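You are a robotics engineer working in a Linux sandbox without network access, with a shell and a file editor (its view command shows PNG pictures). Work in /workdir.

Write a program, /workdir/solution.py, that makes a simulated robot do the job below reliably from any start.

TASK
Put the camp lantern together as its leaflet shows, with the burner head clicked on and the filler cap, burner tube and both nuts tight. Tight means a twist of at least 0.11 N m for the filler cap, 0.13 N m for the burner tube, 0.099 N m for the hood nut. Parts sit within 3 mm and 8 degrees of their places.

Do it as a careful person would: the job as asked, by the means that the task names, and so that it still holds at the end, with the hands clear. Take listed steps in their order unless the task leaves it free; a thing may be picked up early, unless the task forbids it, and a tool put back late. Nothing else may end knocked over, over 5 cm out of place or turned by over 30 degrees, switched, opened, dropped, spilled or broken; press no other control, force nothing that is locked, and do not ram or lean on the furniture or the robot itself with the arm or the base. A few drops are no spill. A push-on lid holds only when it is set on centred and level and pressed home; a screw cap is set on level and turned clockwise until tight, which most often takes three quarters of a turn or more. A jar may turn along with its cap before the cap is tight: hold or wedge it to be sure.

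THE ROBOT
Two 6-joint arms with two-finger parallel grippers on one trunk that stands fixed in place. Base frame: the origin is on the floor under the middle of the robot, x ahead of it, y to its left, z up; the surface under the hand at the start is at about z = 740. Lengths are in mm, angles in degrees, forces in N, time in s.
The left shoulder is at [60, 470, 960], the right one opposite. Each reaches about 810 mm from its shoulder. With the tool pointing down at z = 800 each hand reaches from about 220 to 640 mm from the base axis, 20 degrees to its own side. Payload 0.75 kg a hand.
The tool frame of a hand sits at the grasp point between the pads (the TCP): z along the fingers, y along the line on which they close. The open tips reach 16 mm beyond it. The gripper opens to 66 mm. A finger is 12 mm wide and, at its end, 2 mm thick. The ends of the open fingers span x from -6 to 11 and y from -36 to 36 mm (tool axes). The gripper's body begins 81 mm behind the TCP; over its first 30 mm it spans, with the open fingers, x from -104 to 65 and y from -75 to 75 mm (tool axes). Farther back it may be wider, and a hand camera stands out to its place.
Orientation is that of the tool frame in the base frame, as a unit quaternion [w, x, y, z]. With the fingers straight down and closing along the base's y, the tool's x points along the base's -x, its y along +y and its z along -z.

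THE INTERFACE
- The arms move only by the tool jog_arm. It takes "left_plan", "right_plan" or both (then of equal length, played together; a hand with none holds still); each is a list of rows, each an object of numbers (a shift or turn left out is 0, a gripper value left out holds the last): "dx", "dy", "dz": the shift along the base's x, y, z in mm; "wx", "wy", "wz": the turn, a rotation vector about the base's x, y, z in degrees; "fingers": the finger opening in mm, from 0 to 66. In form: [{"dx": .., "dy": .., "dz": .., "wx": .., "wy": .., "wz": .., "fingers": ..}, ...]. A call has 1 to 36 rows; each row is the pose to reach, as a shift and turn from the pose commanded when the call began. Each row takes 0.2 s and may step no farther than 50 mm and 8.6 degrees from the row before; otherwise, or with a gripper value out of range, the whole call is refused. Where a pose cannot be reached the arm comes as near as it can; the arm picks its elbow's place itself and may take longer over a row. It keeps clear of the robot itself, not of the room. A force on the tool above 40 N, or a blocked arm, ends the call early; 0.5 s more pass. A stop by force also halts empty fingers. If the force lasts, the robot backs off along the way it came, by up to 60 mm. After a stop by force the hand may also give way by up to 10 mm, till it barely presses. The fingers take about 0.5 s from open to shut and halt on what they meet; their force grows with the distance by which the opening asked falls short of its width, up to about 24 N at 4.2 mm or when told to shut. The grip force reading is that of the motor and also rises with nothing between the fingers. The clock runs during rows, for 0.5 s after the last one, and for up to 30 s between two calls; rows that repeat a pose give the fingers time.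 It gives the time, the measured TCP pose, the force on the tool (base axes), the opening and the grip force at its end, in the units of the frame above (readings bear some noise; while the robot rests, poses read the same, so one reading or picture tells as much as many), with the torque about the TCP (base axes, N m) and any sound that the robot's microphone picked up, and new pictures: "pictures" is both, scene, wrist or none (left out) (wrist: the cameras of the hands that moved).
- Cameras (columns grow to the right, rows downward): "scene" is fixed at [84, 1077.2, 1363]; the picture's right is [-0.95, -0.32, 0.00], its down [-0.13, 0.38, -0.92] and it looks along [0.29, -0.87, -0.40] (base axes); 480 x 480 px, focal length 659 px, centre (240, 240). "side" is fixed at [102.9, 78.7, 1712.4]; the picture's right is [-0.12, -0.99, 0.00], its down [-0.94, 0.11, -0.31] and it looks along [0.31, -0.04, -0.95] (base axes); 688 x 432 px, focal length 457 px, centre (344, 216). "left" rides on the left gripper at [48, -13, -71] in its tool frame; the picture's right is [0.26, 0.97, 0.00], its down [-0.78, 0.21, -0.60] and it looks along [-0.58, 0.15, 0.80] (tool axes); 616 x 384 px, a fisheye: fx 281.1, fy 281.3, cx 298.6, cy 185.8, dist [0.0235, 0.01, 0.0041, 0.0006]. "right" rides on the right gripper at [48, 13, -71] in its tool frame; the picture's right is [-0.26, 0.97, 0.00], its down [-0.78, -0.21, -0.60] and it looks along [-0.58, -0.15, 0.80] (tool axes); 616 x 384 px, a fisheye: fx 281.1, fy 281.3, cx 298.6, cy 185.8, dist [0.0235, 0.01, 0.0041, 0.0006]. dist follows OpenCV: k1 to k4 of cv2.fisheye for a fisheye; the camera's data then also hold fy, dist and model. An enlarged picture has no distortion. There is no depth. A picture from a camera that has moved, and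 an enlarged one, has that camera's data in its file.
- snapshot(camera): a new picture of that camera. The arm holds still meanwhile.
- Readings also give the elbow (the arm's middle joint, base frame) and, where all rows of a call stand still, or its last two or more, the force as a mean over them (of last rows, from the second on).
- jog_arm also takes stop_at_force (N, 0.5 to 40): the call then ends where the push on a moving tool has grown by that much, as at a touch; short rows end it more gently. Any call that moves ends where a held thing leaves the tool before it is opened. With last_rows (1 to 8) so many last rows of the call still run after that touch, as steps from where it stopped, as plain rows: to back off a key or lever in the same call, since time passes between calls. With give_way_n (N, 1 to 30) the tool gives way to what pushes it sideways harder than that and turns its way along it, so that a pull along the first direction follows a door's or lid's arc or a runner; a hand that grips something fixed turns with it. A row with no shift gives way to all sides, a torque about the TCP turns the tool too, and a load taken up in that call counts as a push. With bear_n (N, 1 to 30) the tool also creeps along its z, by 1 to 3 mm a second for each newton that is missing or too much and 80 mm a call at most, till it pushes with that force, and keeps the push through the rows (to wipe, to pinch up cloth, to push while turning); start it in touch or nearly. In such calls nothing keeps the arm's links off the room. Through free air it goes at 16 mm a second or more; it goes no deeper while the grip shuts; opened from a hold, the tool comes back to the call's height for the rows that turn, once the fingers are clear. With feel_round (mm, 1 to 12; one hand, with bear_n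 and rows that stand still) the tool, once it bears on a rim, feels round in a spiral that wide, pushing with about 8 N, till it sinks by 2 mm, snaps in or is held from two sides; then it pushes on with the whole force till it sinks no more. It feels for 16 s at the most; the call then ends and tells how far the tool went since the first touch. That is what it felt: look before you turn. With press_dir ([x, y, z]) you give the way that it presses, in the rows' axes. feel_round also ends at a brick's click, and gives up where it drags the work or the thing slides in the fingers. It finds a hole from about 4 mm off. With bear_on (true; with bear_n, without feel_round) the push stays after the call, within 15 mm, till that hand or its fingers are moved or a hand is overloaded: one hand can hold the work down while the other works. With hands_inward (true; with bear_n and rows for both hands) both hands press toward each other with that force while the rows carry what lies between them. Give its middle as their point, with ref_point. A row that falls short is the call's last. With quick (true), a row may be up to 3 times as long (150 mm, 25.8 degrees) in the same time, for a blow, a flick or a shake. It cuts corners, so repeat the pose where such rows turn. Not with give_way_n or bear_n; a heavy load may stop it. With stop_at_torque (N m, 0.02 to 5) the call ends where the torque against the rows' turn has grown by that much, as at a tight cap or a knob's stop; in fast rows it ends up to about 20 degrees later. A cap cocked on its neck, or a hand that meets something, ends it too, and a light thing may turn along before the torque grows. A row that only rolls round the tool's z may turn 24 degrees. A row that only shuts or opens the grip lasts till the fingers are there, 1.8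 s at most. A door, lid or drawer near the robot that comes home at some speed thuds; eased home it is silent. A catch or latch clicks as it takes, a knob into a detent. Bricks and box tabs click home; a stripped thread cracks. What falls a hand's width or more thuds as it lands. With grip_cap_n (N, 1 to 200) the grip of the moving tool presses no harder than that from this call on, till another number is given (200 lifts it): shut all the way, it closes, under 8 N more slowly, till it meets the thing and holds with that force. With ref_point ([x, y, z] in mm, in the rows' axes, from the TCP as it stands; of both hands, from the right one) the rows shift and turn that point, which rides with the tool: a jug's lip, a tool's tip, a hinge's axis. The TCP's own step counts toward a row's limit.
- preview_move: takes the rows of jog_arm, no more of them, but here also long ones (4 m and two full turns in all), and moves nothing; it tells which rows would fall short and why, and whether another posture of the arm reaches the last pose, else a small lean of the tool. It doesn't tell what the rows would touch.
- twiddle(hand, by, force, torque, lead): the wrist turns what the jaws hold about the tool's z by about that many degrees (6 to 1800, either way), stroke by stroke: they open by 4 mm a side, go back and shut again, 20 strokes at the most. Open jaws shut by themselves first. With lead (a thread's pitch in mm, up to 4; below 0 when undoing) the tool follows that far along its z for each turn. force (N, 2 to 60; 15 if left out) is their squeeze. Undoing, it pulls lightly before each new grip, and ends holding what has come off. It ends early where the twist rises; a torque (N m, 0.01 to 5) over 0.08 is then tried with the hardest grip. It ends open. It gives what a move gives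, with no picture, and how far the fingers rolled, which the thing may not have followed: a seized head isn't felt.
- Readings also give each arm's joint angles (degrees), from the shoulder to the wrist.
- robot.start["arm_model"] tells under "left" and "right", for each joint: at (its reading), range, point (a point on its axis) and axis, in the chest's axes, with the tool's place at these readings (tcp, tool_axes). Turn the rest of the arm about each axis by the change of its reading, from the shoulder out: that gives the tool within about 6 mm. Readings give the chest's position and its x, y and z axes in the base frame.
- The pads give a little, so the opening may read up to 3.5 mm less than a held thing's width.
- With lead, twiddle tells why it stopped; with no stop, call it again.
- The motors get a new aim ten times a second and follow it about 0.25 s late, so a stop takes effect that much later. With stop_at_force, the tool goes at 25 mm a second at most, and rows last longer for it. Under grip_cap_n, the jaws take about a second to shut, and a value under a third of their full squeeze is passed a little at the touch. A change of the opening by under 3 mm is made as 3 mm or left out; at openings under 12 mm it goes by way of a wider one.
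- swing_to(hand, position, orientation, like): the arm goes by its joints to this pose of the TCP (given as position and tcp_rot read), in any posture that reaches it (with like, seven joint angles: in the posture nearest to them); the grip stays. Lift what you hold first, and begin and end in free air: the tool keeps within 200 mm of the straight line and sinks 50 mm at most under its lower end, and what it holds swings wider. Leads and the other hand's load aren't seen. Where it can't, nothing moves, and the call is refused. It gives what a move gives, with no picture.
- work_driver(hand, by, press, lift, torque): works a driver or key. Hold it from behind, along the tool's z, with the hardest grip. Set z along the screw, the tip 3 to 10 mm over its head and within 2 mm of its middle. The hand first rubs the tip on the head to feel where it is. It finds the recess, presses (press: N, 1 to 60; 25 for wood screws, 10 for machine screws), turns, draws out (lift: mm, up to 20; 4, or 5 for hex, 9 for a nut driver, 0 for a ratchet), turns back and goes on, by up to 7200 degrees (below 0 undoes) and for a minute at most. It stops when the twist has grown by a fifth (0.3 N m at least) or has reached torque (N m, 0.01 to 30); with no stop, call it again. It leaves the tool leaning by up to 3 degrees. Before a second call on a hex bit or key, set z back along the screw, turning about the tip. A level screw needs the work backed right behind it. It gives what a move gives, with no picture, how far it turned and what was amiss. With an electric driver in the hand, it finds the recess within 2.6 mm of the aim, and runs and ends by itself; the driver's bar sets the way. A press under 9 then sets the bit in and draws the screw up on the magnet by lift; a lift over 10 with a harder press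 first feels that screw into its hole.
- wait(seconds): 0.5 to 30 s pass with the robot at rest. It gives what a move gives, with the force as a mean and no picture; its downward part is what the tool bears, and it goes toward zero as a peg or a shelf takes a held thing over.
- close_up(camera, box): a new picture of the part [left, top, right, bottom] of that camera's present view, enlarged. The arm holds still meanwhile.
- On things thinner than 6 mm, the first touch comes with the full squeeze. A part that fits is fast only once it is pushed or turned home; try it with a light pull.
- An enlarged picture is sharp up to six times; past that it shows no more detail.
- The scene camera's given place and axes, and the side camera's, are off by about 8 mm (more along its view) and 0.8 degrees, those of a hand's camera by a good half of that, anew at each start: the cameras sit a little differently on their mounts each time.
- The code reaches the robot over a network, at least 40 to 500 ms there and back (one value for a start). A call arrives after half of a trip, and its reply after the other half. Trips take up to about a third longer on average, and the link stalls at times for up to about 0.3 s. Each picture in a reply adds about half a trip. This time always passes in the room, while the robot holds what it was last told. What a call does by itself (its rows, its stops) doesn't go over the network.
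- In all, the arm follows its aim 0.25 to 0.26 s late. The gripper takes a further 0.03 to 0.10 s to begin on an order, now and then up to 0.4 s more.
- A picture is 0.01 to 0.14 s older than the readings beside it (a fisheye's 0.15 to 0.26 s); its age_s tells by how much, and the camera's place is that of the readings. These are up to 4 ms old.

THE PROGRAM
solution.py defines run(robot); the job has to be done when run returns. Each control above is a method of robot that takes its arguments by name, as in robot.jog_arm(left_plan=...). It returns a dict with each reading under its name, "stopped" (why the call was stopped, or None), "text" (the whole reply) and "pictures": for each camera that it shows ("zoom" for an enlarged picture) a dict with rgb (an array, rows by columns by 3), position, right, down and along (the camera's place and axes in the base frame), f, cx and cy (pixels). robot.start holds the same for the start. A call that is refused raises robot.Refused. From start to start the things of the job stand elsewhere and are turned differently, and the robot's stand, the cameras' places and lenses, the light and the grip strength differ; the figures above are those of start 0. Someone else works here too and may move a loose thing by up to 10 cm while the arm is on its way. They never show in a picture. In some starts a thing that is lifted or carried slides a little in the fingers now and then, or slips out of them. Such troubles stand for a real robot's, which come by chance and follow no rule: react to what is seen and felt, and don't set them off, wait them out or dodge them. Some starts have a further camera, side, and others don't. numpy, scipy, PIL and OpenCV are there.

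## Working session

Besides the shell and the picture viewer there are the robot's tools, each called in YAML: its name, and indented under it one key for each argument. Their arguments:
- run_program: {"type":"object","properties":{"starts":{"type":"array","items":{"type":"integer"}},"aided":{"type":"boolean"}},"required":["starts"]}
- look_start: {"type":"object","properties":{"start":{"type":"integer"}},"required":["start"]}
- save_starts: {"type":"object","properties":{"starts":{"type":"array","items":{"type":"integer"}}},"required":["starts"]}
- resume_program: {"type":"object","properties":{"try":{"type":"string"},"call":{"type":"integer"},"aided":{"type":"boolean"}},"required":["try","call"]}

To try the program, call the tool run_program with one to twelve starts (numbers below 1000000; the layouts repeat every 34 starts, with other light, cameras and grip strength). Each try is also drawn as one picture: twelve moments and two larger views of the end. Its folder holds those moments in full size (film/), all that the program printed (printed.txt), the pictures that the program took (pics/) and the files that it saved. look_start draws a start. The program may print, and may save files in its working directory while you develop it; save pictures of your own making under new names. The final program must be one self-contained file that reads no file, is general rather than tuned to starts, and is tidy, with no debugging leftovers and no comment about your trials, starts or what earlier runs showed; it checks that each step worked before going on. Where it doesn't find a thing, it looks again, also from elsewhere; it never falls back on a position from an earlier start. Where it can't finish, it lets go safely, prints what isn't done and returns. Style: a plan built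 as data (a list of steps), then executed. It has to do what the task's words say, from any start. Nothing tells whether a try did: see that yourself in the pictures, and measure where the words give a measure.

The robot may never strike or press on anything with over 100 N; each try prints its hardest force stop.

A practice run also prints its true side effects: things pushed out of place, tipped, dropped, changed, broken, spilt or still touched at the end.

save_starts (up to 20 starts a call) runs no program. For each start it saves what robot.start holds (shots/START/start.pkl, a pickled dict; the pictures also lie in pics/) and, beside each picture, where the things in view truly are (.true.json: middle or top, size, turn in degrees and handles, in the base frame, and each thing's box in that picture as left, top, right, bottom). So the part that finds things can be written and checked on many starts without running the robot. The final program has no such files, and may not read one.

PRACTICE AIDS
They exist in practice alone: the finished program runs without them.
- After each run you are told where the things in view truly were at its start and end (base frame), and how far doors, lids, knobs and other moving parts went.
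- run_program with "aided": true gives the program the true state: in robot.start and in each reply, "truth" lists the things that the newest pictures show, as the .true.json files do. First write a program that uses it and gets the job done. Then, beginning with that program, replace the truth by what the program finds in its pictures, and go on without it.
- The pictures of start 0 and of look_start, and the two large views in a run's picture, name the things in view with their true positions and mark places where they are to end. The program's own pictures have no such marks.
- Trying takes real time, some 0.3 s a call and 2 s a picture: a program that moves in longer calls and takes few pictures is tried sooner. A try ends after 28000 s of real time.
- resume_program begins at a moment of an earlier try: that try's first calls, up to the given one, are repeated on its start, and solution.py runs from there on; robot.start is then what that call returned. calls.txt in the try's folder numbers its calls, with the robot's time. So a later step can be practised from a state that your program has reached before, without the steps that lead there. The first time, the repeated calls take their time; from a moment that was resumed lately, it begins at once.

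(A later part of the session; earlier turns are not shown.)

```bash
cd /workdir; cat src/h_job.py
```

```text
# ----------------------------------------------------- looking and carrying

# Poses of the left hand from which the table is searched; the right one mirrors them.
LOOKOUTS = [((390, 120, 980), 0, -25), ((460, 120, 980), 30, -15), ((320, 40, 980), -30, -15),
            ((460, 280, 980), -30, -15), ((390, 280, 980), -30, -30), ((470, 100, 970), -10, 25),
            ((370, 190, 980), -5, 22)]
REST = ((270, 380, 1010), -10, 0)


def mirrored(hand, point, heading, lean):
    side = 1 if hand.side == "left" else -1
    return pointing(np.multiply(point, (1, side, 1)), side * heading, lean)


def yaws_of(name, at, swing):
    """The turns through which a thing is sought; the hood's small holes need fine ones."""
    if name not in SWINGS and not lies(at):
        return ()
    swing = min(swing, SWINGS.get(name, 180))
    return np.arange(-90, 90, 3) if name == "hood" else np.arange(-swing, swing + 1, 10)


class Bench:
    """The two hands at the table: what they see, and how they fetch things."""

    def __init__(self, robot):
        self.robot, self.scene, self.tries = robot, Scene(), 0
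        self.left, self.right = self.hands = [Hand(robot, side) for side in ("left", "right")]

    def group(self, name):
        """A thing and the parts that ride on it."""
        scene = self.scene
        riders = {"tank": scene.built, "block": scene.pegged}.get(name, ())
        return [name, *riders]

    def close_view(self, hand, name, points, margin):
        sides = [(margin, 0, 0), (-margin, 0, 0), (0, margin, 0), (0, -margin, 0)]
        view = hand.zoom(np.vstack([points + side for side in sides]))
        return view.by_blueness() if name == "globe" else view

    def sight(self, hand, name, poses, search, unsure=None):
        """An enlarged picture of a thing at any of some poses; its solids; what may hide it."""
        scene, names = self.scene, self.group(name)
        solids = [Placed(shape_of(n), scene.on(name, n),
                         lines=n == name or n not in ("globe", unsure)) for n in names]
        skin = Placed(solids).skin()[::3]
        view = self.close_view(hand, name, np.vstack([apply(at, skin) for at in poses]), search + 3)
        return view, solids, [scene.placed(n) for n in scene.names(*names)] + hand.load()

    def look(self, hand, name, search=12.0, swing=0, unsure=None):
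        """Measures a thing near to where it was; tells whether it is there."""
        scene, at = self.scene, self.scene.at(name)
        view, solids, hiders = self.sight(hand, name, [at], search, unsure)
        found = hand.measure(view, solids, at, search, hiders, middle_of(name),
                             yaws_of(name, at, swing), name in scene.propped)
        least = 0.5 if not self.faint(name) else 0.25 if lies(at) else 0.4
        if found.count < 40 or found.share < least:
            return False
        scene.put(name, hand.learn(found))
        return True

    def faint(self, name):
        """Whether a thing's lines show less clearly than most."""
        return (name == "globe" or name in self.scene.pegged
                or name == "tank" and len(self.scene.built) > 3)

    def identify(self, hand, name, guesses):
        """Measures a thing if it is near to one of some guessed poses; tells whether it is."""
        scene, middle, least = self.scene, middle_of(name), 0.48 if self.faint(name) else 0.6
        view, solids, hiders = self.sight(hand, name, guesses, 25)

        def measured(at, propped=False):
            yaws = yaws_of(name, at, 180)
            return hand.measure(view, solids, at, 25, hiders, middle, yaws, propped)

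        def merit_of(found):
            return (min(found.share, found.worst + 0.15) * (found.count >= 80)
                    - tilt_of(found.guess) / 4000 - 0.1 * found.propped)

        found = max(map(measured, guesses), key=merit_of)
        standing = [at for at in guesses if tilt_of(at) < 45]
        if name in scene.last and standing and 0.25 < merit_of(found) < least + 0.12:
            leaning = fit_propped(view, solids, standing, hiders, middle,
                                  yaws_of(name, standing[0], 180))
            if apply(leaning, skin_of(name))[:, 2].min() > TABLE - 15:
                found = max(found, measured(leaning, True), key=merit_of)
        rivals = [n for n in scene.names("block", *self.group(name))
                  if name != "block" and (found.share < 0.8 or kind_of(n) == kind_of(name))]
        if merit_of(found) < least or scene.taken(view.eye, apply(found.at, middle), rivals):
            return False
        scene.put(name, hand.learn(found))
        scene.propped |= {name} if found.propped else set()
        return True

    def spot(self, hand, view, name):
        """Seeks a thing at its likeliest places in a wide picture; tells whether it is found."""
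        scene = self.scene
        members = ({n: at[:3, 3] for n, at in scene.pegged.items()} if name == "block"
                   else {name: np.zeros(3)})
        known = [apply(scene.at(n), skin_of(n)) for n in scene.names("block", *self.group(name))]
        places = [[at] for at in scene.haunts(name)]
        places += [scene.postures(name, self.tries > 0, view.eye, *place)
                   for place in candidates(view, members, known)]
        return any(view.shows(apply(guesses[0], skin_of(name)[::5])) > 0.75
                   and self.identify(hand, name, guesses) for guesses in places)

    def find(self, names):
        """Searches the table for some things, from one place after the other."""
        first = max(self.tries - 1, 0)
        for lookout, hand in itertools.product(LOOKOUTS[first:] + LOOKOUTS[:first], self.hands):
            if names or not hand.measured:
                self.travel(hand, mirrored(hand, *lookout))
                if not hand.holds:
                    hand.grip(66)
                    if not hand.measured:
                        hand.find_fingers()
                view = hand.snapshot()
                names = [name for name in names if not self.spot(hand, view, name)]
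        if names:
            self.scene.doubted.clear()
            raise Trouble("cannot find the " + ", ".join(names))
        self.scene.back = max(self.scene.back, self.scene.points()[:, 0].max() + 15)

    def travel(self, hand, target):
        """Takes a hand to a pose, with the other one out of its way."""
        for other in self.hands:
            if other is not hand:
                self.rest(other)
        hand.resting = False
        self.fly(hand, target)

    def rest(self, hand):
        if not hand.resting:
            self.fly(hand, mirrored(hand, *REST))
            hand.resting = True

    def fly(self, hand, target):
        """Takes a hand up, over what is in its way, and down to a pose."""
        here, scene = hand.tool, self.scene
        points = scene.points() if scene.names() else np.zeros((0, 3))
        load = Hull(apply(hand.held, skin_of(hand.holds)), True) if hand.holds else None

        def clear(q):
            tool = hand.links.pose(q + hand.offsets)
            return scene.clearance(hand.side, tool, hand.gap, points, load)

        def column(tool, top):
            return [hand.raised(tool, z)
                    for z in np.linspace(tool[2, 3], top, int(max(top - tool[2, 3], 0) / 22) + 2)]

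        ways = []
        for top in min(here[2, 3], target[2, 3]) + np.arange(0, 260, 20):
            up, down = column(here, top), column(target, top)[::-1]
            shift = change(hand.links.pose(up[-1]), hand.links.pose(down[0]))[:3]
            count = int(max(norm(shift) / 25, abs(up[-1] - down[0]).max() / 6.5)) + 2
            over = list(np.linspace(up[-1], down[0], count))
            least = min(map(clear, over))
            ways.append((min(least, 22) - top / 1000, up + over[1:-1] + down))
            if least > 22 or least > min(map(clear, (hand.q, down[-1]))) - 1.5 and count < 4:
                break
        hand.follow(max(ways, key=lambda way: way[0])[1])

    def survey(self):
        self.find([name for name in ("tank", "block", "hood", "frame", "collar", "mantle", "globe")
                   if name not in self.scene.loose])

    def see_again(self, hand, name, search):
        """Measures a thing that is about to be taken."""
        scene = self.scene
        if name in scene.built:
            return self.see_again(hand, "tank", search)
        if name in scene.pegged and self.look(hand, "block", search):
            search = 5
        if not (self.look(hand, name, search, swing=10) or self.look(hand, name, 30, swing=60)):
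            raise Lost(name)

    def reach_for(self, hand, name, grip):
        """Brings the open fingers round a thing, by sight."""
        scene = self.scene
        hand.grip(opening(name, grip))
        hover, planned = grip @ pose((0, 0, -38)), scene.at(name)
        above = pose((0, 0, max(TABLE + 135 - apply(planned @ hover, TIPS)[2], 0)))
        self.travel(hand, hand.links.pose(hand.raised(above @ planned @ hover, 0) + hand.offsets))
        view = hand.outlook([scene.placed(n) for n in scene.names(*self.group(name))])
        if name not in scene.loose or view.shows(apply(planned, skin_of(name))) > 0.5:
            self.see_again(hand, name, 20)
        self.travel(hand, scene.at(name) @ hover)
        for _ in range(3):
            self.see_again(hand, name, 8)
            shift, turn = hand.error(scene.at(name) @ hover)
            if norm(shift) < 7 and norm(turn) < 3:
                break
            hand.line(scene.at(name) @ hover)
        target = scene.at(name) @ grip
        if norm(change(planned @ grip, target)[:3]) > 25:
            raise Trouble(f"the {name} has moved")
        hand.line(target @ pose((0, 0, -18)), 8)
        hand.alight(target, TIPS, 0.9)

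    def close_on(self, hand, name, grip):
        hand.grip(0, grip_cap_n=PARTS[name].squeeze)
        if hand.gap < 3 and name in self.scene.loose:
            raise Lost(name, "the fingers miss the {}")
        if abs(hand.gap - width_of(name, grip)) > 4:
            raise Trouble(f"the fingers closed to {hand.gap:.0f} mm on the {name}")

    def take(self, hand, name, grip):
        scene = self.scene
        self.reach_for(hand, name, grip)
        self.close_on(hand, name, grip)
        hand.holds, hand.held = name, inv(hand.tool) @ scene.at(name)
        hand.held[1, 3] -= apply(hand.held @ grip, TIPS)[1]
        height = 46 if name == "plunger" else 24
        scene.remove(name)
        scene.doubted.clear()
        self.lift(hand, height, 6)
        self.see_load(hand)

    def lift(self, hand, height, pace):
        tool = hand.tool
        hand.follow([hand.raised(tool, tool[2, 3] + z)
                     for z in np.linspace(0, height, int(height / pace) + 2)[1:]])

    def see_load(self, hand):
        """Measures how the part lies in the fingers; it may have slid or swung in them."""
        name, keyed = hand.holds, PARTS[hand.holds].keyed
        view = self.close_view(hand, name, apply(hand.tool @ hand.held, skin_of(name)), 10)
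        axes, pads = np.kron(np.eye(2), view.tool[:3, :3]), apply(inv(hand.held), TIPS)

        def fitted(swing, doubt, search, yaws=()):
            guess = changed(view.tool @ hand.held, swing * axes[:, 4], pads)
            return fit(view, shape_of(name), guess, axes @ doubt @ axes.T, search, (), pads, yaws)

        fast = fitted(0, spread(1.2, 0.4, 1.2, 1.5, 2, 3 if keyed else 1), 4)
        slid = max((fitted(swing, spread(5, 0.5, 5, 2, 10, 8 if keyed else 1), 12,
                           range(-15, 16, 3) if keyed else ()) for swing in (-6, 0, 6)),
                   key=lambda f: f.share)
        found = slid if slid.share > max(fast.share + 0.03, 0.45) else fast
        if found.share < PARTS[name].share:
            raise Trouble(f"cannot see the {name} in the fingers")
        hand.held = inv(view.tool) @ found.at

    def height(self, hand):
        """Of the held part's foot over the table."""
        return (hand.tool @ hand.held)[2, 3] - TABLE

    def lower(self, hand, place, height):
        """One step of the held part's foot toward a point; gives the height that it is at."""
        hand.steer(hand.held[:3, 3], np.array([*place, TABLE + height]))
        return self.height(hand)

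    def sink(self, hand, place, until, lead=4.8):
        """Lowers the held part's foot to a height; tells whether nothing stood in the way."""
        goal = height = self.height(hand)
        while height > until and height - goal < lead:
            goal = min(goal, height + 1) - 1.3
            height = self.lower(hand, place, goal)
        return height <= until

    def put_down(self, hand, at):
        """Leaves the held part at a pose."""
        name = hand.holds
        self.travel(hand, pose((0, 0, 30)) @ at @ inv(hand.held))
        self.see_load(hand)
        hand.line(pose((0, 0, 8)) @ at @ inv(hand.held), 5)
        self.sink(hand, at[:2, 3], at[2, 3] - TABLE - 10)
        self.scene.put(name, settled(hand.tool @ hand.held, at, middle_of(name)))
        self.let_go(hand)
        self.see_again(hand, name, 8)

    def move(self, name, hand, grip, at):
        self.take(hand, name, grip)
        self.put_down(hand, at)

    def put_aside(self, name, way):
        """Takes a part out of the tank's way."""
        scene = self.scene
        for hand in nearest_first(scene, self.hands, name):
            for grip, at in ways_to_move(scene, hand, name, free_spots(scene, [hand], name, way)):
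                return self.move(name, hand, grip, at)
        raise Trouble(f"no room to put the {name} aside")

    def bring_near(self, name):
        """Moves a part, and stands it up if it has fallen over, till a hand can take it
        in a grip that also sets it on; gives that hand and grip."""
        scene = self.scene
        for _ in range(4):
            choice = best_grip(scene, self.hands, name)
            if choice:
                return choice
            move = next_move(scene, self.hands, name, 1) or next_move(scene, self.hands, name, 2)
            if not move:
                break
            self.move(name, *move)
        raise Lost(name, "no hand can take the {} to its seat")

    def slide_tank(self):
        """Slides the tank by its post to where the hands can work on it from above."""
        scene = self.scene
        way, yaw, blocking = tank_way(scene, *self.hands)
        for name in blocking:
            self.put_aside(name, way)
        for _ in range(10):
            at = scene.at("tank")
            way = way[norm(way - at[:2, 3]).argmin():]
            if norm(way[-1] - at[:2, 3]) < 9 and abs(wrap(yaw - yaw_of(at))) < 10:
                return
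            self.slide(way, yaw)
        raise Trouble("the tank does not slide to its place")

    def slide(self, way, yaw):
        """One pull, as far along the way as one grip allows."""
        scene, best = self.scene, (-1, None)
        at, points = scene.at("tank"), scene.points("tank")
        length = np.r_[0, np.cumsum(norm(np.diff(way, axis=0)))]
        stops = np.linspace(0, length[-1], int(length[-1] / 20) + 3)
        for hand in self.hands:
            for value, grip in ways_to_take(scene, hand, "tank"):
                tools = [upright([*(np.interp(s, length, c) for c in way.T), TABLE],
                                 yaw_of(at) + t * wrap(yaw - yaw_of(at))) @ grip
                         for s, t in zip(stops, np.linspace(0, 1, len(stops)))]
                fits = np.cumprod([merit(scene, hand, [tool], 16, points) > 17 for tool in tools])
                value += 30 * fits.mean()
                if fits.sum() > 1 and value > best[0]:
                    best = value, (hand, grip, tools[1:min(fits.sum(), 9)])
        if best[1] is None:
            raise Trouble("no hand can slide the tank")
        hand, grip, tools = best[1]
        self.reach_for(hand, "tank", grip)
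        self.close_on(hand, "tank", grip)
        hand.follow([hand.angles(tool) for tool in tools], loaded=True)
        scene.put("tank", flat(hand.tool @ inv(grip)))
        self.let_go(hand)
        if not self.look(hand, "tank", 15, swing=20):
            raise Lost("tank")

    def let_go(self, hand, by=17):
        hand.grip(min(hand.gap + by, 66))
        hand.holds = None
        self.lift(hand, 40, 8)
```

```bash
cd /workdir; cat src/a_head.py; cat dev/debug.py dev/hooks.py
```

```text
"""Puts the camp lantern together as its leaflet shows.

Every part is found by fitting the edges of its shape to the hand cameras'
pictures.  The tank is first slid to where both hands reach it from above;
then each part is taken, measured in the fingers, lined up with its seat,
set down and checked.  Lengths are in mm; poses are 4 x 4 matrices.
"""
import copy
import itertools
from dataclasses import dataclass
from functools import lru_cache

import cv2
import numpy as np
from scipy.sparse import coo_matrix, csgraph
from scipy.spatial import ConvexHull, cKDTree
from scipy.spatial.transform import Rotation


# ---------------------------------------------------------------- geometry

def pose(shift=(0, 0, 0), turn=(0, 0, 0)):
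    """The pose with this shift and this rotation vector (degrees)."""
    T = np.eye(4)
    T[:3, :3] = Rotation.from_rotvec(np.array(turn, float), degrees=True).as_matrix()
    T[:3, 3] = shift
    return T


def spin(axis, degrees):
    """The rotation matrix about y or z."""
    c, s = np.cos(np.radians(degrees)), np.sin(np.radians(degrees))
    return np.array([[c, 0, s], [0, 1, 0], [-s, 0, c]] if axis == "y"
                    else [[c, -s, 0], [s, c, 0], [0, 0, 1]])


def inv(T):
    U = np.eye(4)
    U[:3, :3] = T[:3, :3].T
    U[:3, 3] = -T[:3, :3].T @ T[:3, 3]
    return U


def apply(T, points):
    return np.asarray(points, float) @ T[:3, :3].T + T[:3, 3]


def turn_of(T):
    """The rotation vector of a pose, in degrees."""
    return Rotation.from_matrix(T[:3, :3]).as_rotvec(degrees=True)


def tilt_of(T):
    return np.degrees(np.arccos(np.clip(T[2, 2], -1, 1)))


def lies(T):
    """Whether a thing at this pose is on its side."""
    return 45 < tilt_of(T) < 135


def yaw_of(T):
    """Of a thing that lies, the way that its axis points."""
    return np.degrees(np.arctan2(T[1, 2], T[0, 2]) if lies(T) else np.arctan2(-T[0, 1], T[1, 1]))


def upright(point, yaw=0.0):
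    return pose(point, (0, 0, yaw))


def flat(T, height=740.0):
    """The upright pose at this height that is nearest to a pose."""
    return upright((*T[:2, 3], height), yaw_of(T))


def wrap(angle, period=360.0):
    return (angle + period / 2) % period - period / 2


def norm(v):
    return np.linalg.norm(v, axis=-1)


def unit(v):
    v = np.asarray(v, float)
    return v / np.maximum(norm(v), 1e-12)[..., None]


# ---- dev only
import pickle as _pk, time as _tm, traceback as _tb
np.set_printoptions(suppress=True,linewidth=220,precision=2)
_LOG=open('out.txt','w'); _N=[0,0,0.0]; _FITS=[]
def log(*a): print(f'[{_N[0]} {_N[2]:.0f}s]',*a,file=_LOG,flush=True)
class Rec:
    def __init__(s,r): s.r=r; s.start=r.start; s.Refused=r.Refused
    def __getattr__(s,n):
        def f(**k):
            _N[0]+=1
            try: out=getattr(s.r,n)(**k)
            except s.Refused as e: log('REFUSED',n,e); raise
            _N[2]=out.get('time',_N[2])
            if out.get('stopped'): log('stopped',n,out['stopped'])
            if 'heard' in (out.get('text') or ''): log('SOUND',[l for l in out['text'].split('\n') if 'heard' in l],[k for k in out if not k.startswith(('left','right','chest'))])
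            open('replies.txt','a').write(f"--- {_N[0]} {n} { {a:(b if not a.endswith('plan') else len(b)) for a,b in k.items()} }\n{out.get('text')}\n")
            return out
        return f
def keep(tag,view,**k):
    """saves a picture with its camera for offline work"""
    d=dict(tag=tag,call=_N[0],png=cv2.imencode('.png',view.rgb)[1],f=view.f,centre=view.centre,dist=view.dist,at=view.at,tool=getattr(view,'tool',None),**k)
    _pk.dump(d,open('views.pkl','ab'))
def _note(self,tag,view,solids,others,found):
    t=Placed(solids,found.at); x,_,_=view.visible_edges(t,others,7.0); im=view.rgb.copy()
    for u in view.project(x): cv2.circle(im,(int(u[0]*8),int(u[1]*8)),7,(255,0,255),-1,cv2.LINE_AA,3)
    cv2.imwrite(f"v{_N[0]:04d}_{tag.replace(' ','_')}.jpg",im[::-1,::-1,::-1])
    st=getattr(found,'step',None)
    log('look',tag,'share %.2f n %d'%(found.share,found.count),'at',found.at[:3,3],'%.1f'%yaw_of(found.at),'tilt %.0f'%tilt_of(found.at)*int(tilt_of(found.at)>9),'step',st if st is not None else '','w %.2f'%found.worst,'PROPPED'*getattr(found,'propped',0))
    keep(tag,view,found=found.at,share=found.share,gap=[h.gap for h in self.hands if norm(h.tool[:3,3]-view.tool[:3,3])<9][0],built=dict(self.scene.built),pegged=dict(self.scene.pegged),hands=[(h.q,h.offsets,h.holds,h.held) for h in self.hands])
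Bench.note=_note
def _wrap(cls,name,after=None):
    old=getattr(cls,name)
    def f(self,*a,**k):
        r=old(self,*a,**k); after(self,r,*a,**k); return r
    setattr(cls,name,f)
_wrap(Hand,'find_fingers',lambda s,r:log('fingers',s.side,s.measured,s.mount[:3,3]))
_wrap(Hand,'learn',lambda s,r,f:log('   offsets',s.side,s.offsets,'at',r[:3,3]))
_wrap(Arm,'alight',lambda s,r,T,*a,**k:log('alight',*np.round(s.error(T,TIPS),1)))
_wrap(Hand,'grip',lambda s,r,g,**k:log('grip',g,'->',s.gap,s.reply[s.side+'_grip_force']))
_wrap(Bench,'see_load',lambda s,r,h:log('held',h.holds,apply(h.held,(0,0,PARTS[h.holds].tips)),h.held[:3,2]*57.3))
def save(job,tag):
    st=dict(scene=job.scene.__dict__,hands=[{k:v for k,v in h.__dict__.items() if k not in('robot','links','reply')}|{'links':h.links.__dict__} for h in job.hands],N=list(_N))
    _pk.dump(st,open(f'ck_{tag}.pkl','wb')); log('CHECKPOINT',tag)
def restore(cls,robot,blob):
    import base64,zlib
    st=_pk.loads(zlib.decompress(base64.b64decode(blob)));job=cls.__new__(cls);job.robot=robot;job.scene=Scene();job.scene.__dict__=st['scene'];job.hands=[]
    for d in st['hands']:
        h=Hand.__new__(Hand);h.__dict__.update(d);h.links=Links.__new__(Links);h.links.__dict__=d['links'];h.robot=robot;h.reply={};job.hands.append(h)
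    job.tries=0;job.left,job.right=job.hands;_N[:]=st['N'];return job
def state(job,h,tag=''):
    at=inv(job.scene.at('tank'))@h.tool@(h.held if h.held is not None else np.eye(4))
    log(tag,'foot',at[:3,3],'tilt',at[:2,2]*57.3,'yaw %.1f'%yaw_of(at),'F',h.force,'T',h.torque,'gap',h.gap,'lag',h.aim-h.q)
def shot(job,h,tag,r=45):
    v=h.zoom(apply(h.tool,np.array(box((-r,r),(-r,r),(16,)))*.7)); cv2.imwrite(f"v{_N[0]:04d}_{tag}.jpg",v.rgb[::-1,::-1,::-1])
def rel(job,h,tag=''):
    """pose of the load on the tank, by sight alone"""
    sc=job.scene; name=h.holds; names=job.group('tank')
    pts=np.vstack([apply(sc.at('tank'),skin_of('tank')),apply(h.tool@h.held,skin_of(name))])
    v=h.zoom(pts)
    sol=[Placed(shape_of(n),sc.on('tank',n)) for n in names]
    t=fit(v,sol,sc.at('tank'),spread(4,4,3,1,1,3),6,h.load(),(0,0,60))
    axes=np.kron(np.eye(2),v.tool[:3,:3])
    p=fit(v,shape_of(name),v.tool@h.held,axes@spread(1.2,.4,2,1.5,2,1)@axes.T,4,(),(0,0,PARTS[name].tips))
    r=inv(t.at)@p.at
    log(tag,'SIGHT foot',r[:3,3],'tilt',r[:2,2]*57.3,'shares %.2f %.2f'%(t.share,p.share),'tank moved',change(sc.at('tank'),t.at,(0,0,60)),'slip',change(h.held,inv(v.tool)@p.at)[:3])
    im=v.rgb.copy()
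    for th,o in((Placed(sol,t.at),h.load()),(Placed(shape_of(name),p.at),[])):
        for u in v.project(v.visible_edges(th,o,7.0)[0]): cv2.circle(im,(int(u[0]*8),int(u[1]*8)),7,(255,0,255),-1,cv2.LINE_AA,3)
    cv2.imwrite(f"v{_N[0]:04d}_rel.jpg",im[::-1,::-1,::-1])
    return r
def truth(job,h,*names):
    r=job.robot.snapshot(camera=h.side)
    log('TRUTH',[(t['name'][-6:],t['centre'],t.get('yaw')) for t in r.get('truth',[]) if any(n in t['name'] for n in names)])
def extra(r): log('  ',[l for l in r['text'].split('\n') if not l.startswith(('left_','right_','chest','time'))],r['stopped'])
def _lower(s,r,h,place,z):
    p=h.tool@h.held; log('   to %.1f -> %.1f'%(z,r),np.round(p[:2,3]-place,1),'tilt',np.round(p[:2,2]*57.3,1),'Fz',h.force[2])
_wrap(Bench,'lower',_lower)
_wrap(Assembly,'see_seat',lambda s,r,h,n:log('SEAT',n,r.at[:3,3]-s.scene.seat(n)[:3,3],'tilt',r.at[:2,2]*57.3,'yaw %.1f'%yaw_of(r.at),'share %.2f'%r.share))
SHORT={'cap':'er cap','nut 1':'nut','nut 2':'nut','tank':'n tank'}
def _trace(s,h,name,turned):
    log('turned %.0f twist %.2f lag %.2f Fz %.1f'%(turned,h.twist(),h.aim[5]-h.q[5],h.force[2]),'tips',apply(inv(s.scene.at('tank'))@h.tool,(0,0,16.2))-s.scene.built[name][:3,3])
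Assembly.trace=_trace
_fa=Arm.find_aim
def _find_aim(s,*a):
    t,b=s.tracked,s.aim.copy(); _fa(s,*a)
    if not t and len(a[2])==6: log('   untracked aim off',s.aim-b,'sag',s.sag)
Arm.find_aim=_find_aim
_carry=carry_out
def carry_out(job,title,actions,*thing):
    log('=========',title); save(job,('t' if 'tighten' in title else '')+(thing or (title.split()[0],))[0].replace(' ',''))
    return _carry(job,title,actions,*thing)
_rec=Assembly.recover
def _recover(s,t):
    log('TROUBLE',repr(t),'|',' < '.join(f.name for f in _tb.extract_tb(t.__traceback__)[::-1] if f.name!='f'))
    for h in s.hands:
        if not h.resting:
            log('   ',h.side,h.holds,'gap',h.gap,'at',h.tool[:3,3]); cv2.imwrite(f"v{_N[0]:04d}_trouble.jpg",h.snapshot().rgb[::-1,::-1,::-1])
    _rec(s,t)
Assembly.recover=_recover
_wrap(Bench,'move',lambda s,r,n,h,g,at:log('MOVED',n,h.side,'lean %.0f'%lean_of(g),'endwise'*int(endwise(g)),at[:2,3],'tilt %.0f'%tilt_of(at)))
_take=Bench.take
def _take2(s,h,n,g): log('take',n,h.side,'lean %.0f'%(180-tilt_of(g)),'at',s.scene.at(n)[:2,3]); _take(s,h,n,g)
Bench.take=_take2
_snap=Hand.snapshot
def _snap2(s):
    v=_snap(s); keep('wide',v,gap=s.gap,side=s.side); log('wide',s.side,s.tool[:3,3]); return v
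Hand.snapshot=_snap2
_run=run
def run(robot):
    robot=Rec(robot)
    try:
        if 'BLOB' not in globals(): return _run(robot)
        job=restore(Assembly,robot,BLOB)
        for step in PLAN[FIRST:LAST]:
            if not carry_out(job,*step): break
        job.withdraw()
    except Exception: log(_tb.format_exc()); print(_tb.format_exc()[-200:])
    finally: log('END')
# inserts the logging hooks into solution.py (dev builds only)
s=open('/workdir/solution.py').read()
for anchor,line in [
 ('        least = 0.5 if not self.faint(name)','        self.note(name, view, solids, hiders, found)\n'),
 ('        rivals = [n for n in scene.names("block"','        self.note(name, view, solids, hiders, found)\n'),
 ('        if found.share < PARTS[name].share:','        self.note("held " + name, view, shape_of(name), [], found)\n'),
 ('        if short is None:\n','            self.trace(hand, name, thread.turn - left)\n'),
 ('        found.at = inv(scene.at("tank")) @ found.at','        self.note("seat " + name, view, shape_of(name), others, found)\n')]:
    assert s.count(anchor)==1,anchor
    s=s.replace(anchor,line+anchor)
open('/workdir/solution.py','w').write(s)
```

```bash
cd /workdir; cat dev/yw.py; ls runs | tail -5; ls runs/044* | head -30
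```

```text
import re,glob,sys,collections,numpy as np
S=collections.defaultdict(list)
for d in sorted(sum((glob.glob(f'/workdir/runs/{r}_*') for r in sys.argv[1:]),[])):
    L=open(d+'/out.txt').read().split('\n'); sec=''
    for k,l in enumerate(L):
        if '=====' in l: sec=l.split('= ')[-1]
        m=re.search(r'look tank share (\S+) n (\d+) at \[(.*?)\] (\S+) .*step \[(.*?)\]()',l)
        if m and 'find' not in sec and 'slide' not in sec:
            st=[float(x) for x in m[5].split()]; chk=any('look seat' in x for x in L[k+1:k+3])
            S[sec,chk].append((float(m[1]),int(m[2])))
            if abs(st[5])>3.5 or float(m[1])<0.52: print(d[-3:],sec[-14:],'CHECK'*chk,l[:6],m[1],m[2],st[:2],st[5],m[6])
for k,v in S.items(): v=np.array(v); print(k,len(v),np.percentile(v[:,0],[0,5,50]).round(2),np.percentile(v[:,1],[0,5,50]).round())
044_start167
044_start168
044_start169
044_start170
044_start171
runs/044_start160:
calls.txt
ck_cap.pkl
ck_collar.pkl
ck_find.pkl
ck_frame.pkl
ck_globe.pkl
ck_head.pkl
ck_hood.pkl
ck_mantle.pkl
ck_nut1.pkl
ck_nut2.pkl
ck_plunger.pkl
ck_slide.pkl
ck_take.pkl
ck_tnut1.pkl
ck_tnut2.pkl
ck_tube.pkl
film
film.png
out.txt
pics
printed.txt
replies.txt
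solution.py
v0013_tank.jpg
v0015_block.jpg
v0017_hood.jpg
v0019_frame.jpg
v0021_collar.jpg
```

```bash
cd /workdir; python3 dev/yw.py 041 044 2>&1 | tail -70
```

```text
141 the second nut  [1717  0.66 427 [4.31, 0.69] -4.78 
141 the second nut  [1731  0.27 426 [3.33, -3.53] 9.64 
141 the second nut  [1733  0.60 208 [9.72, -12.63] 50.44 
141 the second nut  [1744  0.54 241 [2.79, -2.74] 8.69 
141 the second nut  [1750  0.53 242 [-0.2, -0.11] -9.17 
141 the second nut  [1753  0.55 268 [0.36, 0.01] 4.38 
141 the second nut  [1762  0.46 418 [0.3, 0.59] -20.53 
141 the second nut  [1779  0.52 245 [-0.05, -0.58] 10.14 
141 the second nut  [1782  0.53 247 [-0.07, 0.23] 12.2 
141 the second nut  [1785  0.54 255 [-0.34, -0.41] 11.03 
141 the second nut  [1793  0.39 418 [0.4, -0.22] 15.75 
141 the second nut  [1795  0.62 262 [0.45, -0.4] 66.31 
143 the filler cap  [165 2 0.79 750 [-1.05, 4.16] -3.53 
146 the second nut  [1499  0.69 368 [-1.64, 1.66] -3.61 
146 the second nut CHECK [1530  0.61 267 [-1.58, -0.18] -10.35 
146 the second nut  [1540  0.64 785 [0.73, -1.86] 9.92 
148 ut on the hood CHECK [990 1 0.51 673 [1.39, 0.8] -0.32 
148 ut on the hood CHECK [1068  0.79 75 [-0.52, -0.15] 4.57 
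160 t on the frame  [402 6 0.72 358 [-1.9, -3.02] 4.6 
160 the second nut  [1454  0.80 498 [2.01, -6.99] 5.69 
160 the second nut  [1561  0.79 473 [-8.53, 0.44] -7.16 
160 the second nut  [1591  0.77 483 [-5.9, 0.14] -5.99 
160 the second nut  [1664  0.80 508 [-2.87, -0.45] -3.54 
163 the second nut  [1277  0.73 400 [0.24, -2.27] 3.72 
165 the second nut CHECK [1561  0.86 174 [0.48, -0.01] 20.87 
165 the second nut  [1572  0.45 700 [6.34, -0.7] 10.69 
165 the second nut  [1575  0.42 795 [0.13, -0.03] -16.11 
165 the second nut  [1578  0.69 814 [0.0, 0.25] -16.32 
166 the second nut CHECK [1497  0.76 190 [-0.66, 0.83] 12.83 
166 the second nut  [1508  0.76 793 [2.8, 2.8] -12.64 
('screw on the filler cap', False) 354 [0.63 0.69 0.78] [465. 561. 710.]
('screw on the filler cap', True) 24 [0.57 0.61 0.73] [541. 592. 724.]
('put in the pump plunger', False) 50 [0.67 0.69 0.77] [490. 521. 610.]
('put in the pump plunger', True) 25 [0.62 0.64 0.7 ] [588. 594. 663.]
('put on the collar', False) 46 [0.59 0.61 0.69] [423. 497. 642.]
('put on the collar', True) 23 [0.64 0.64 0.7 ] [512. 520. 669.]
('put on the frame', False) 69 [0.56 0.64 0.75] [126. 210. 351.]
('put on the frame', True) 23 [0.69 0.73 0.82] [ 84. 173. 306.]
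('screw on the burner tube', False) 460 [0.71 0.74 0.81] [369. 389. 656.]
('screw on the burner tube', True) 46 [0.69 0.71 0.79] [327. 341. 586.]
('click on the burner head', False) 46 [0.68 0.7  0.78] [752. 757. 847.]
('click on the burner head', True) 23 [0.7  0.72 0.78] [859. 868. 966.]
('put on the mantle', False) 46 [0.65 0.66 0.75] [528. 592. 904.]
('put on the mantle', True) 23 [0.67 0.67 0.75] [386. 571. 899.]
('put on the globe', False) 78 [0.56 0.57 0.68] [ 351.  767. 1152.]
('put on the globe', True) 23 [0.59 0.59 0.68] [ 892.  980. 1175.]
('put on the hood', False) 25 [0.56 0.56 0.66] [309. 333. 723.]
('put on the hood', True) 48 [0.51 0.56 0.72] [ 71.  74. 688.]
('run down the first nut', False) 506 [0.62 0.7  0.78] [148. 517. 609.]
('run down the first nut', True) 23 [0.63 0.69 0.76] [235. 572. 628.]
('screw on the second nut', False) 558 [0.27 0.6  0.71] [132. 196. 410.]
('screw on the second nut', True) 27 [0.57 0.61 0.76] [131. 144. 255.]
('tighten the first nut', False) 86 [0.61 0.66 0.74] [184. 219. 650.]
('tighten the first nut', True) 23 [0.64 0.67 0.78] [129. 170. 620.]
('tighten the second nut', False) 69 [0.54 0.61 0.74] [187. 222. 731.]
('tighten the second nut', True) 23 [0.6  0.6  0.75] [172. 264. 702.]
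```

```bash
cd /workdir; cat src/g_scene.py
```

```text
# ------------------------------------------------------- room for the hands

SWINGS = {"tank": 180, "block": 180, "frame": 90, "hood": 90}     # of the things that aren't round
LEANS = np.array([0, 10, 20, 30, 35, 40, 45, 50, 55])
TRUNK = 115.0       # how far the robot's own front stands out


@lru_cache(None)
def bulk(side, gap):
    """The hand as convex solids: two finger tips, two fingers, and its body."""
    middle = box((11.5, -9), (1, 10), (0,))
    tips = box((8.3, -2.1), (0, 2), (16.3,)) + middle
    rest = middle + box((21, -24), (6, 25), (-40,)) + box((29, -29), (6, 28), (-55, -81))
    y = -13 if side == "left" else 13
    body = [box((-32, 32), (-75, 75), (-81, -111)), box((-104, -32), (-32, 32), (-85, -140)),
            box((40, 66), (y - 14, y + 14), (-66, -111)), box((-45, 45), (-45, 45), (-111, -230))]
    return [Hull(c, plain=True) for c in both_fingers(tips, gap) + both_fingers(rest, gap) + body]


def gap_to(hull, points):
    return (points @ hull.planes[:, :3].T + hull.planes[:, 3]).max(1).min(initial=99)


class Scene:
    """Where the things are: loose, on the tank or on the block.  The hands keep in front
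    of back, as the leaflet stands behind the things."""

    def __init__(self):
        self.loose, self.built, self.last, self.back = {}, {}, {}, 600.0
        self.propped = set()    # parts that have fallen and lean on something
        self.doubted = []       # places where a search has taken something else for a part
        self.pegged = {name: pose(at) for name, at in ON_BLOCK.items()}

    def on(self, base, name):
        return np.eye(4) if name == base else {**self.built, **self.pegged}[name]

    def at(self, name):
        base = "tank" if name in self.built else "block" if name in self.pegged else name
        return self.loose[base] @ self.on(base, name)

    def seat(self, name):
        """The place on the tank where a part belongs."""
        part = PARTS[name]
        return (flat(self.built["frame"], 0) if part.framed else np.eye(4)) @ pose(part.seat)

    def put(self, name, at):
        if name in self.built:
            self.built[name] = inv(self.loose["tank"]) @ at
        elif name in self.pegged:
            self.pegged[name] = inv(self.loose["block"]) @ at
        else:
            self.loose[name] = at

    def remove(self, name):
        if name in self.names():
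            self.last[name] = self.at(name)
        for places in self.loose, self.built, self.pegged:
            places.pop(name, None)
        self.propped.discard(name)

    def names(self, *without):
        pegged = self.pegged if "block" in self.loose else ()
        return [name for name in [*self.loose, *self.built, *pegged] if name not in without]

    def placed(self, name):
        return Placed(shape_of(name), self.at(name))

    def points(self, *without):
        return np.vstack([apply(self.at(name), skin_of(name)) for name in self.names(*without)])

    def taken(self, eye, point, names):
        """Whether what is seen at a point is one of these things, or is not what it seems."""
        known = [(apply(self.at(name), middle_of(name)), max(LOOKS[kind_of(name)][1], 13))
                 for name in names] + [(place, 25) for place in self.doubted]
        return any(norm((middle - point)[:2]) < radius
                   or radius < 26 and norm(np.cross(middle - eye, unit(point - eye))) < 12
                   for middle, radius in known)

    def haunts(self, name):
        """The poses at which a thing is sought first."""
        if name in self.loose or name in self.last:
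            yield self.loose.get(name, self.last.get(name))
        if name in ON_BLOCK:
            yield self.at("block") @ pose(ON_BLOCK[name])

    def postures(self, name, fallen, eye, point, yaw):
        """The poses that a thing may have that is seen in line with a point of the table."""
        if name not in PARTS or name == "tank":
            return [upright(point, yaw)]
        points = [point]
        if "block" in self.loose:
            raised = point + (eye - point) * BLOCK[2] / (eye[2] - TABLE)
            if (abs(apply(inv(self.at("block")), raised)) < np.add(BLOCK, 20)).all():
                points.append(raised)
        tilts = (0, *PARTS[name].tumbles) if fallen else (0,)
        return [resting(name, p, yaw, tilt) for p in points for tilt in tilts]

    def clearance(self, side, tool, gap, points, load=None):
        """How far the hand and its load keep from the points, the table, the back and
        the robot's trunk."""
        near = apply(inv(tool), points[norm(points - apply(tool, (0, 0, -70))) < 190])
        hulls, least = bulk(side, round(gap)) + ([load] if load else []), 40.0
        for k, hull in enumerate(hulls):
            x, _, z = apply(tool, hull.corners).T
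            gap = min(gap_to(hull, near), z.min() - TABLE, x.min() - TRUNK,
                      (self.back + 0.5 * (z - TABLE) - x).min())
            least = min(least, gap + (9 if k < 2 else 0))
        return least


def grip_pose(name, heading, lean):
    """The tool's pose in the frame of a part that stands."""
    tool = pointing((0, 0, 0), heading, lean)
    tool[:3, 3] = -apply(tool, (3.1 * lean / 50, 0, 16.2 - 3 * lean / 50))
    tool[2, 3] += PARTS[name].tips - apply(tool, (8.1, 0, 16.2))[2]
    return tool


def side_grip(name, heading, lean, roll):
    """The tool's pose in the frame of a part that has fallen over.  The finger tips keep
    off the table, whether the part lies on its side or stands on the end they point to."""
    part, tool = PARTS[name], pointing((0, 0, 0), heading, lean, roll)
    cos, sin = abs(tool[2, 2]), np.sin(np.radians(lean))
    depth = min(part.width / 2 - 2.5 - 5 * cos, 7) / sin
    height = length_of(name) / 2 if endwise(tool) else part.waist
    margin = 2.5 + depth * cos + 5 * sin
    if cos > 0.5:
        height = max(height, margin) if lean < 90 else min(height, length_of(name) - margin)
    tool[:3, 3] = (0, 0, height) - apply(tool, (3.1, 0, 16.2 - depth))
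    return tool


def endwise(grip):
    return abs(grip[2, 1]) > 0.7


def width_of(name, grip):
    return length_of(name) if endwise(grip) else PARTS[name].width


def opening(name, grip, by=16):
    return min(width_of(name, grip) + by, 66)


def lean_of(tool):
    return 180 - tilt_of(tool)


def grips_on(name, at):
    """The grips that may be tried on a part at this pose."""
    if tilt_of(at) <= 45:
        across = [turn + half for half in (0, 180) for turn in PARTS[name].across]
        return [grip_pose(name, heading, lean) for lean in LEANS
                for heading in across or range(0, 360, 10 if lean < 35 else 5)]
    if not lies(at):
        return [side_grip(name, heading, lean, roll) for heading in range(0, 360, 15)
                for lean in (130, 135, 140) for roll in (0, 180)]
    down = np.degrees(np.arctan2(-at[2, 1], -at[2, 0]))
    return ([side_grip(name, down, lean, roll)
             for lean in (40, 45, 50, 70, 90, 110, 130) for roll in (0, 180)]
            + [side_grip(name, down + aside, 90, roll) for aside in (-45, -25, 0, 25, 45)
               for roll in (-90, 90) if length_of(name) < 55])


def sort_of(name, grip):
    """What grips have in common that differ only by a turn of a round part."""
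    return tuple((grip if name in SWINGS else grip[2]).round(2).flat)


def hover_of(name):
    """The height on the tank from which a part comes straight down onto its seat."""
    return max(PARTS[name].gates[0], 92 * (PARTS[name].seat[1] == 0)) + 22


def merit(scene, hand, tools, gap, points, own=None):
    """How well a hand fits at all of these poses; below 0 it does not."""
    angles = [hand.angles(tool) for tool in tools]
    room = min(hand.links.room(q) for q in angles)
    if room < 0:
        return room - 50
    clear = min(scene.clearance(hand.side, tool, gap, points) for tool in tools)
    if own is not None:
        clear = min(clear, *(gap_to(hull, own) + 4 for hull in bulk(hand.side, round(gap))[2:]))
    if clear < 3:
        return clear - 3
    return (10 + min(clear, 16) + 0.6 * min(room, 16) - 2 * max(3 - room, 0)
            - abs(angles[0][3]) / 20 - abs(angles[0][5]) / 90)


def ways_to_take(scene, hand, name, lean=180):
    """(merit, grip) for the grips up to this lean that the hand can take, the best first."""
    at, points, ways = scene.at(name), scene.points(name), []
    for grip in grips_on(name, at):
        if lean_of(grip) < lean + 0.1:
            tools = [at @ grip @ pose((0, 0, -back)) for back in (0, 20, 40)]
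            tools.append(pose((0, 0, 35 if name in scene.pegged else 5)) @ at @ grip)
            value = merit(scene, hand, tools, opening(name, grip), points,
                          apply(inv(grip), skin_of(name)))
            if value > 0:
                ways.append((value - 0.12 * lean_of(tools[0]) - 3 * endwise(grip), grip))
    return sorted(ways, key=lambda way: -way[0])


def best_of_each_sort(name, ways):
    firsts = {}
    for value, grip in ways:
        firsts.setdefault(sort_of(name, grip), (value, grip))
    return list(firsts.values())


def ways_to_seat(scene, hand, name, grip):
    """(merit, pose on the tank) for the ways in which a part in this grip can be set on."""
    part, tank, points = PARTS[name], scene.at("tank"), scene.points(name)
    rises = np.linspace(0, hover_of(name) - part.seat[2], 3)
    yaws = (0, 180) if part.keyed else range(0, 360, 10)
    for yaw in np.array([-90, 90]) - yaw_of(grip) if part.thread else yaws:
        seat = scene.seat(name) @ pose(turn=(0, 0, yaw))
        tools = [pose((0, 0, z)) @ tank @ seat @ grip for z in rises]
        value = merit(scene, hand, tools, opening(name, grip, 8), points)
        if part.thread:
            value -= 2 * max(abs(hand.angles(tools[0])[5]) + part.thread.stroke - 160, 0)
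        yield value, seat


def best_grip(scene, hands, name):
    """The hand, and its grip, that can both take a part and set it on; else None.
    A part that has fallen over is to be stood up first, if it can stand."""
    best, part = (0, None), PARTS[name]
    if part.stands and tilt_of(scene.at(name)) > 45:
        return None
    for hand in hands:
        for value, grip in best_of_each_sort(name, ways_to_take(scene, hand, name, part.lean)):
            seating = max(v for v, _ in ways_to_seat(scene, hand, name, grip))
            if seating > 0 and value + seating > best[0]:
                best = value + seating, (hand, grip)
    return best[1]


# -------------------------------------------------------- a way for the tank

FRONT, LEFT = 225.0, 315.0      # nothing is put nearer to the robot, or farther left


class Floor:
    """A grid over the part of the table where the things lie."""

    def __init__(self):
        self.xy = np.stack(np.meshgrid(np.arange(250, 700, 5.0), np.arange(-290, 320, 5.0)), -1)

    def distance(self, points, shift=(0, 0)):
        """From each cell to the nearest of these points."""
        return cKDTree(points[:, :2]).query(self.xy + shift)[0] if len(points) else self.xy[..., 0]

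    def tank_room(self, points, yaws):
        knobs = [self.distance(points, spin("z", yaw)[:2, 0] * -63) - 14 for yaw in yaws]
        return np.min([self.distance(points) - 59, *knobs], 0)

    def ways(self, start, toll):
        """The cost of the cheapest way to each cell, and the cell before it on that way."""
        index = np.arange(toll.size).reshape(toll.shape)[2:-2, 2:-2].ravel()
        steps = [(a, b) for a in range(-2, 3) for b in range(-2, 3) if np.gcd(a, b) == 1]
        ends = np.concatenate([index + a * toll.shape[1] + b for a, b in steps])
        begins = np.tile(index, len(steps))
        length = np.repeat([5 * np.hypot(*step) for step in steps], len(index))
        graph = coo_matrix((length * (toll.flat[begins] + toll.flat[ends]) / 2, (begins, ends)),
                           (toll.size,) * 2)
        return csgraph.dijkstra(graph, indices=norm(self.xy - start).argmin(),
                                return_predecessors=True)


def tank_way(scene, left, right):
    """The way along which to slide the tank, its yaw at the end, and the parts in that way."""
    floor, tank, plans = Floor(), scene.at("tank"), []
    movable = scene.names("tank", "block", *ON_BLOCK)
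    for yaw in (-20.0, -55.0):
        yaws = np.linspace(yaw_of(tank), yaw, 3)
        points = scene.points("tank", *movable)
        fixed, last = floor.tank_room(points, yaws[:2]), floor.tank_room(points, yaws)
        rooms = {n: floor.tank_room(apply(scene.at(n), skin_of(n)), yaws) for n in movable}
        toll = 0.3 + np.maximum(18 - fixed, 0) ** 2 / 100 + 100 * (fixed < 0)
        toll += sum(np.clip(16 - room, 0, 10) / 12 for room in rooms.values())
        cost, before = floor.ways(tank[:2, 3], toll)
        port = spin("z", yaw)[:2, 1] * PORT
        far = np.max([norm(floor.xy + s * port - left.links.shoulder[:2]) for s in (-1, 1)], 0)
        other = norm(floor.xy - right.links.shoulder[:2])
        cost = (cost.reshape(toll.shape) + 2 * abs(yaw - yaw_of(tank))
                + 2 * np.maximum(far - 520, 0) + 40 * np.maximum(far - 555, 0)
                + 2 * np.clip(other - 570, 0, 150) + 20 * np.maximum(15 - last, 0)
                + 1000 * ((floor.xy[..., 0] < FRONT + 60) | (floor.xy[..., 1] > LEFT - 60))
                + sum(4 * np.clip(35 - room, 0, 25) for room in rooms.values())
                + sum(4 * np.maximum(125 - norm(floor.xy - scene.at(n)[:2, 3]), 0)
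                      for n in ("tube", "head", "nut 1", "nut 2")))
        cells = [cost.argmin()]
        while before[cells[-1]] >= 0:
            cells.append(before[cells[-1]])
        blocking = [n for n, room in rooms.items() if room.flat[cells[0]] < 15
                    or room.flat[cells].min() < min(7, room.flat[cells[-1]] - 3)]
        plans.append((cost.min(), floor.xy.reshape(-1, 2)[cells[::-1]], yaw, blocking))
    return min(plans, key=lambda plan: plan[0])[1:]


def free_spots(scene, hands, name, way=(), roll=0):
    """Places near these hands where a part can be put aside, the best first: off the
    tank's way, and so far from the robot that the part may still roll some mm."""
    floor, radius = Floor(), max(norm(skin_of(name)[:, :2]).max(), length_of(name) / 2)
    room = floor.distance(scene.points(name)) - radius
    if len(way):
        room = np.minimum(room, floor.distance(np.array(way)) - radius - 72)
    worth = 3 * np.minimum(room, 60) - 0.1 * norm(floor.xy - scene.at(name)[:2, 3])
    for hand in hands:
        worth -= np.maximum(abs(norm(floor.xy - hand.links.shoulder[:2]) - 430) - 40, 0)
    worth[(room < 15) | (floor.xy[..., 0] < FRONT + radius + 10 + roll)
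          | (floor.xy[..., 1] > LEFT - radius)] = -np.inf
    for _ in range(8):
        k = np.unravel_index(worth.argmax(), worth.shape)
        if np.isfinite(worth[k]):
            yield np.array([*floor.xy[k], TABLE])
        worth[norm(floor.xy - floor.xy[k]) < 35] = -np.inf


def ways_to_move(scene, hand, name, spots, tilt=0):
    """(grip, new pose) for carrying a part to the spots and leaving it there at a tilt:
    at each spot the best way to stand it, or the best for each direction to lay it."""
    takes, points = best_of_each_sort(name, ways_to_take(scene, hand, name)), scene.points(name)
    takes = [take for take in takes if abs(lean_of(take[1]) - tilt) < 56][:8]
    for spot in spots if takes else ():
        ways = []
        for yaw in range(0, 360, 20):
            for value, grip in takes:
                under = np.degrees(np.arctan2(grip[1, 2], grip[0, 2])) if tilt else 0
                at = resting(name, spot, yaw, tilt) @ pose(turn=(0, 0, -under))
                tools = [pose((0, 0, z)) @ at @ grip for z in (0, 35)]
                fits = merit(scene, hand, tools, opening(name, grip), points)
                ways += [(value + fits, yaw * (tilt > 0), grip, at)] if fits > 14 else []
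        ways.sort(key=lambda way: -way[0])
        for k, (_, direction, grip, at) in enumerate(ways):
            if all(direction != way[1] for way in ways[:k]):
                yield grip, at


def nearest_first(scene, hands, name):
    return sorted(hands, key=lambda hand: norm(hand.links.shoulder - scene.at(name)[:3, 3]))


def next_move(scene, hands, name, count):
    """(hand, grip, new pose) of the first of so many moves after which a part can be
    taken to its seat; else None."""
    part, trial = PARTS[name], copy.deepcopy(scene)
    trial.remove(name)
    fallen = tilt_of(scene.at(name)) > 45
    tilt = part.tumbles[0] if fallen and count > 1 or not part.stands else 0
    for hand in nearest_first(scene, hands, name):
        spots = free_spots(scene, {hand, hands[0]}, name, roll=30 if tilt else 0)
        for grip, at in ways_to_move(scene, hand, name, spots, tilt):
            trial.put(name, at)
            if (best_grip(trial, hands, name) if count == 1
                    else next_move(trial, hands, name, count - 1)):
                return hand, grip, at
    return None
```

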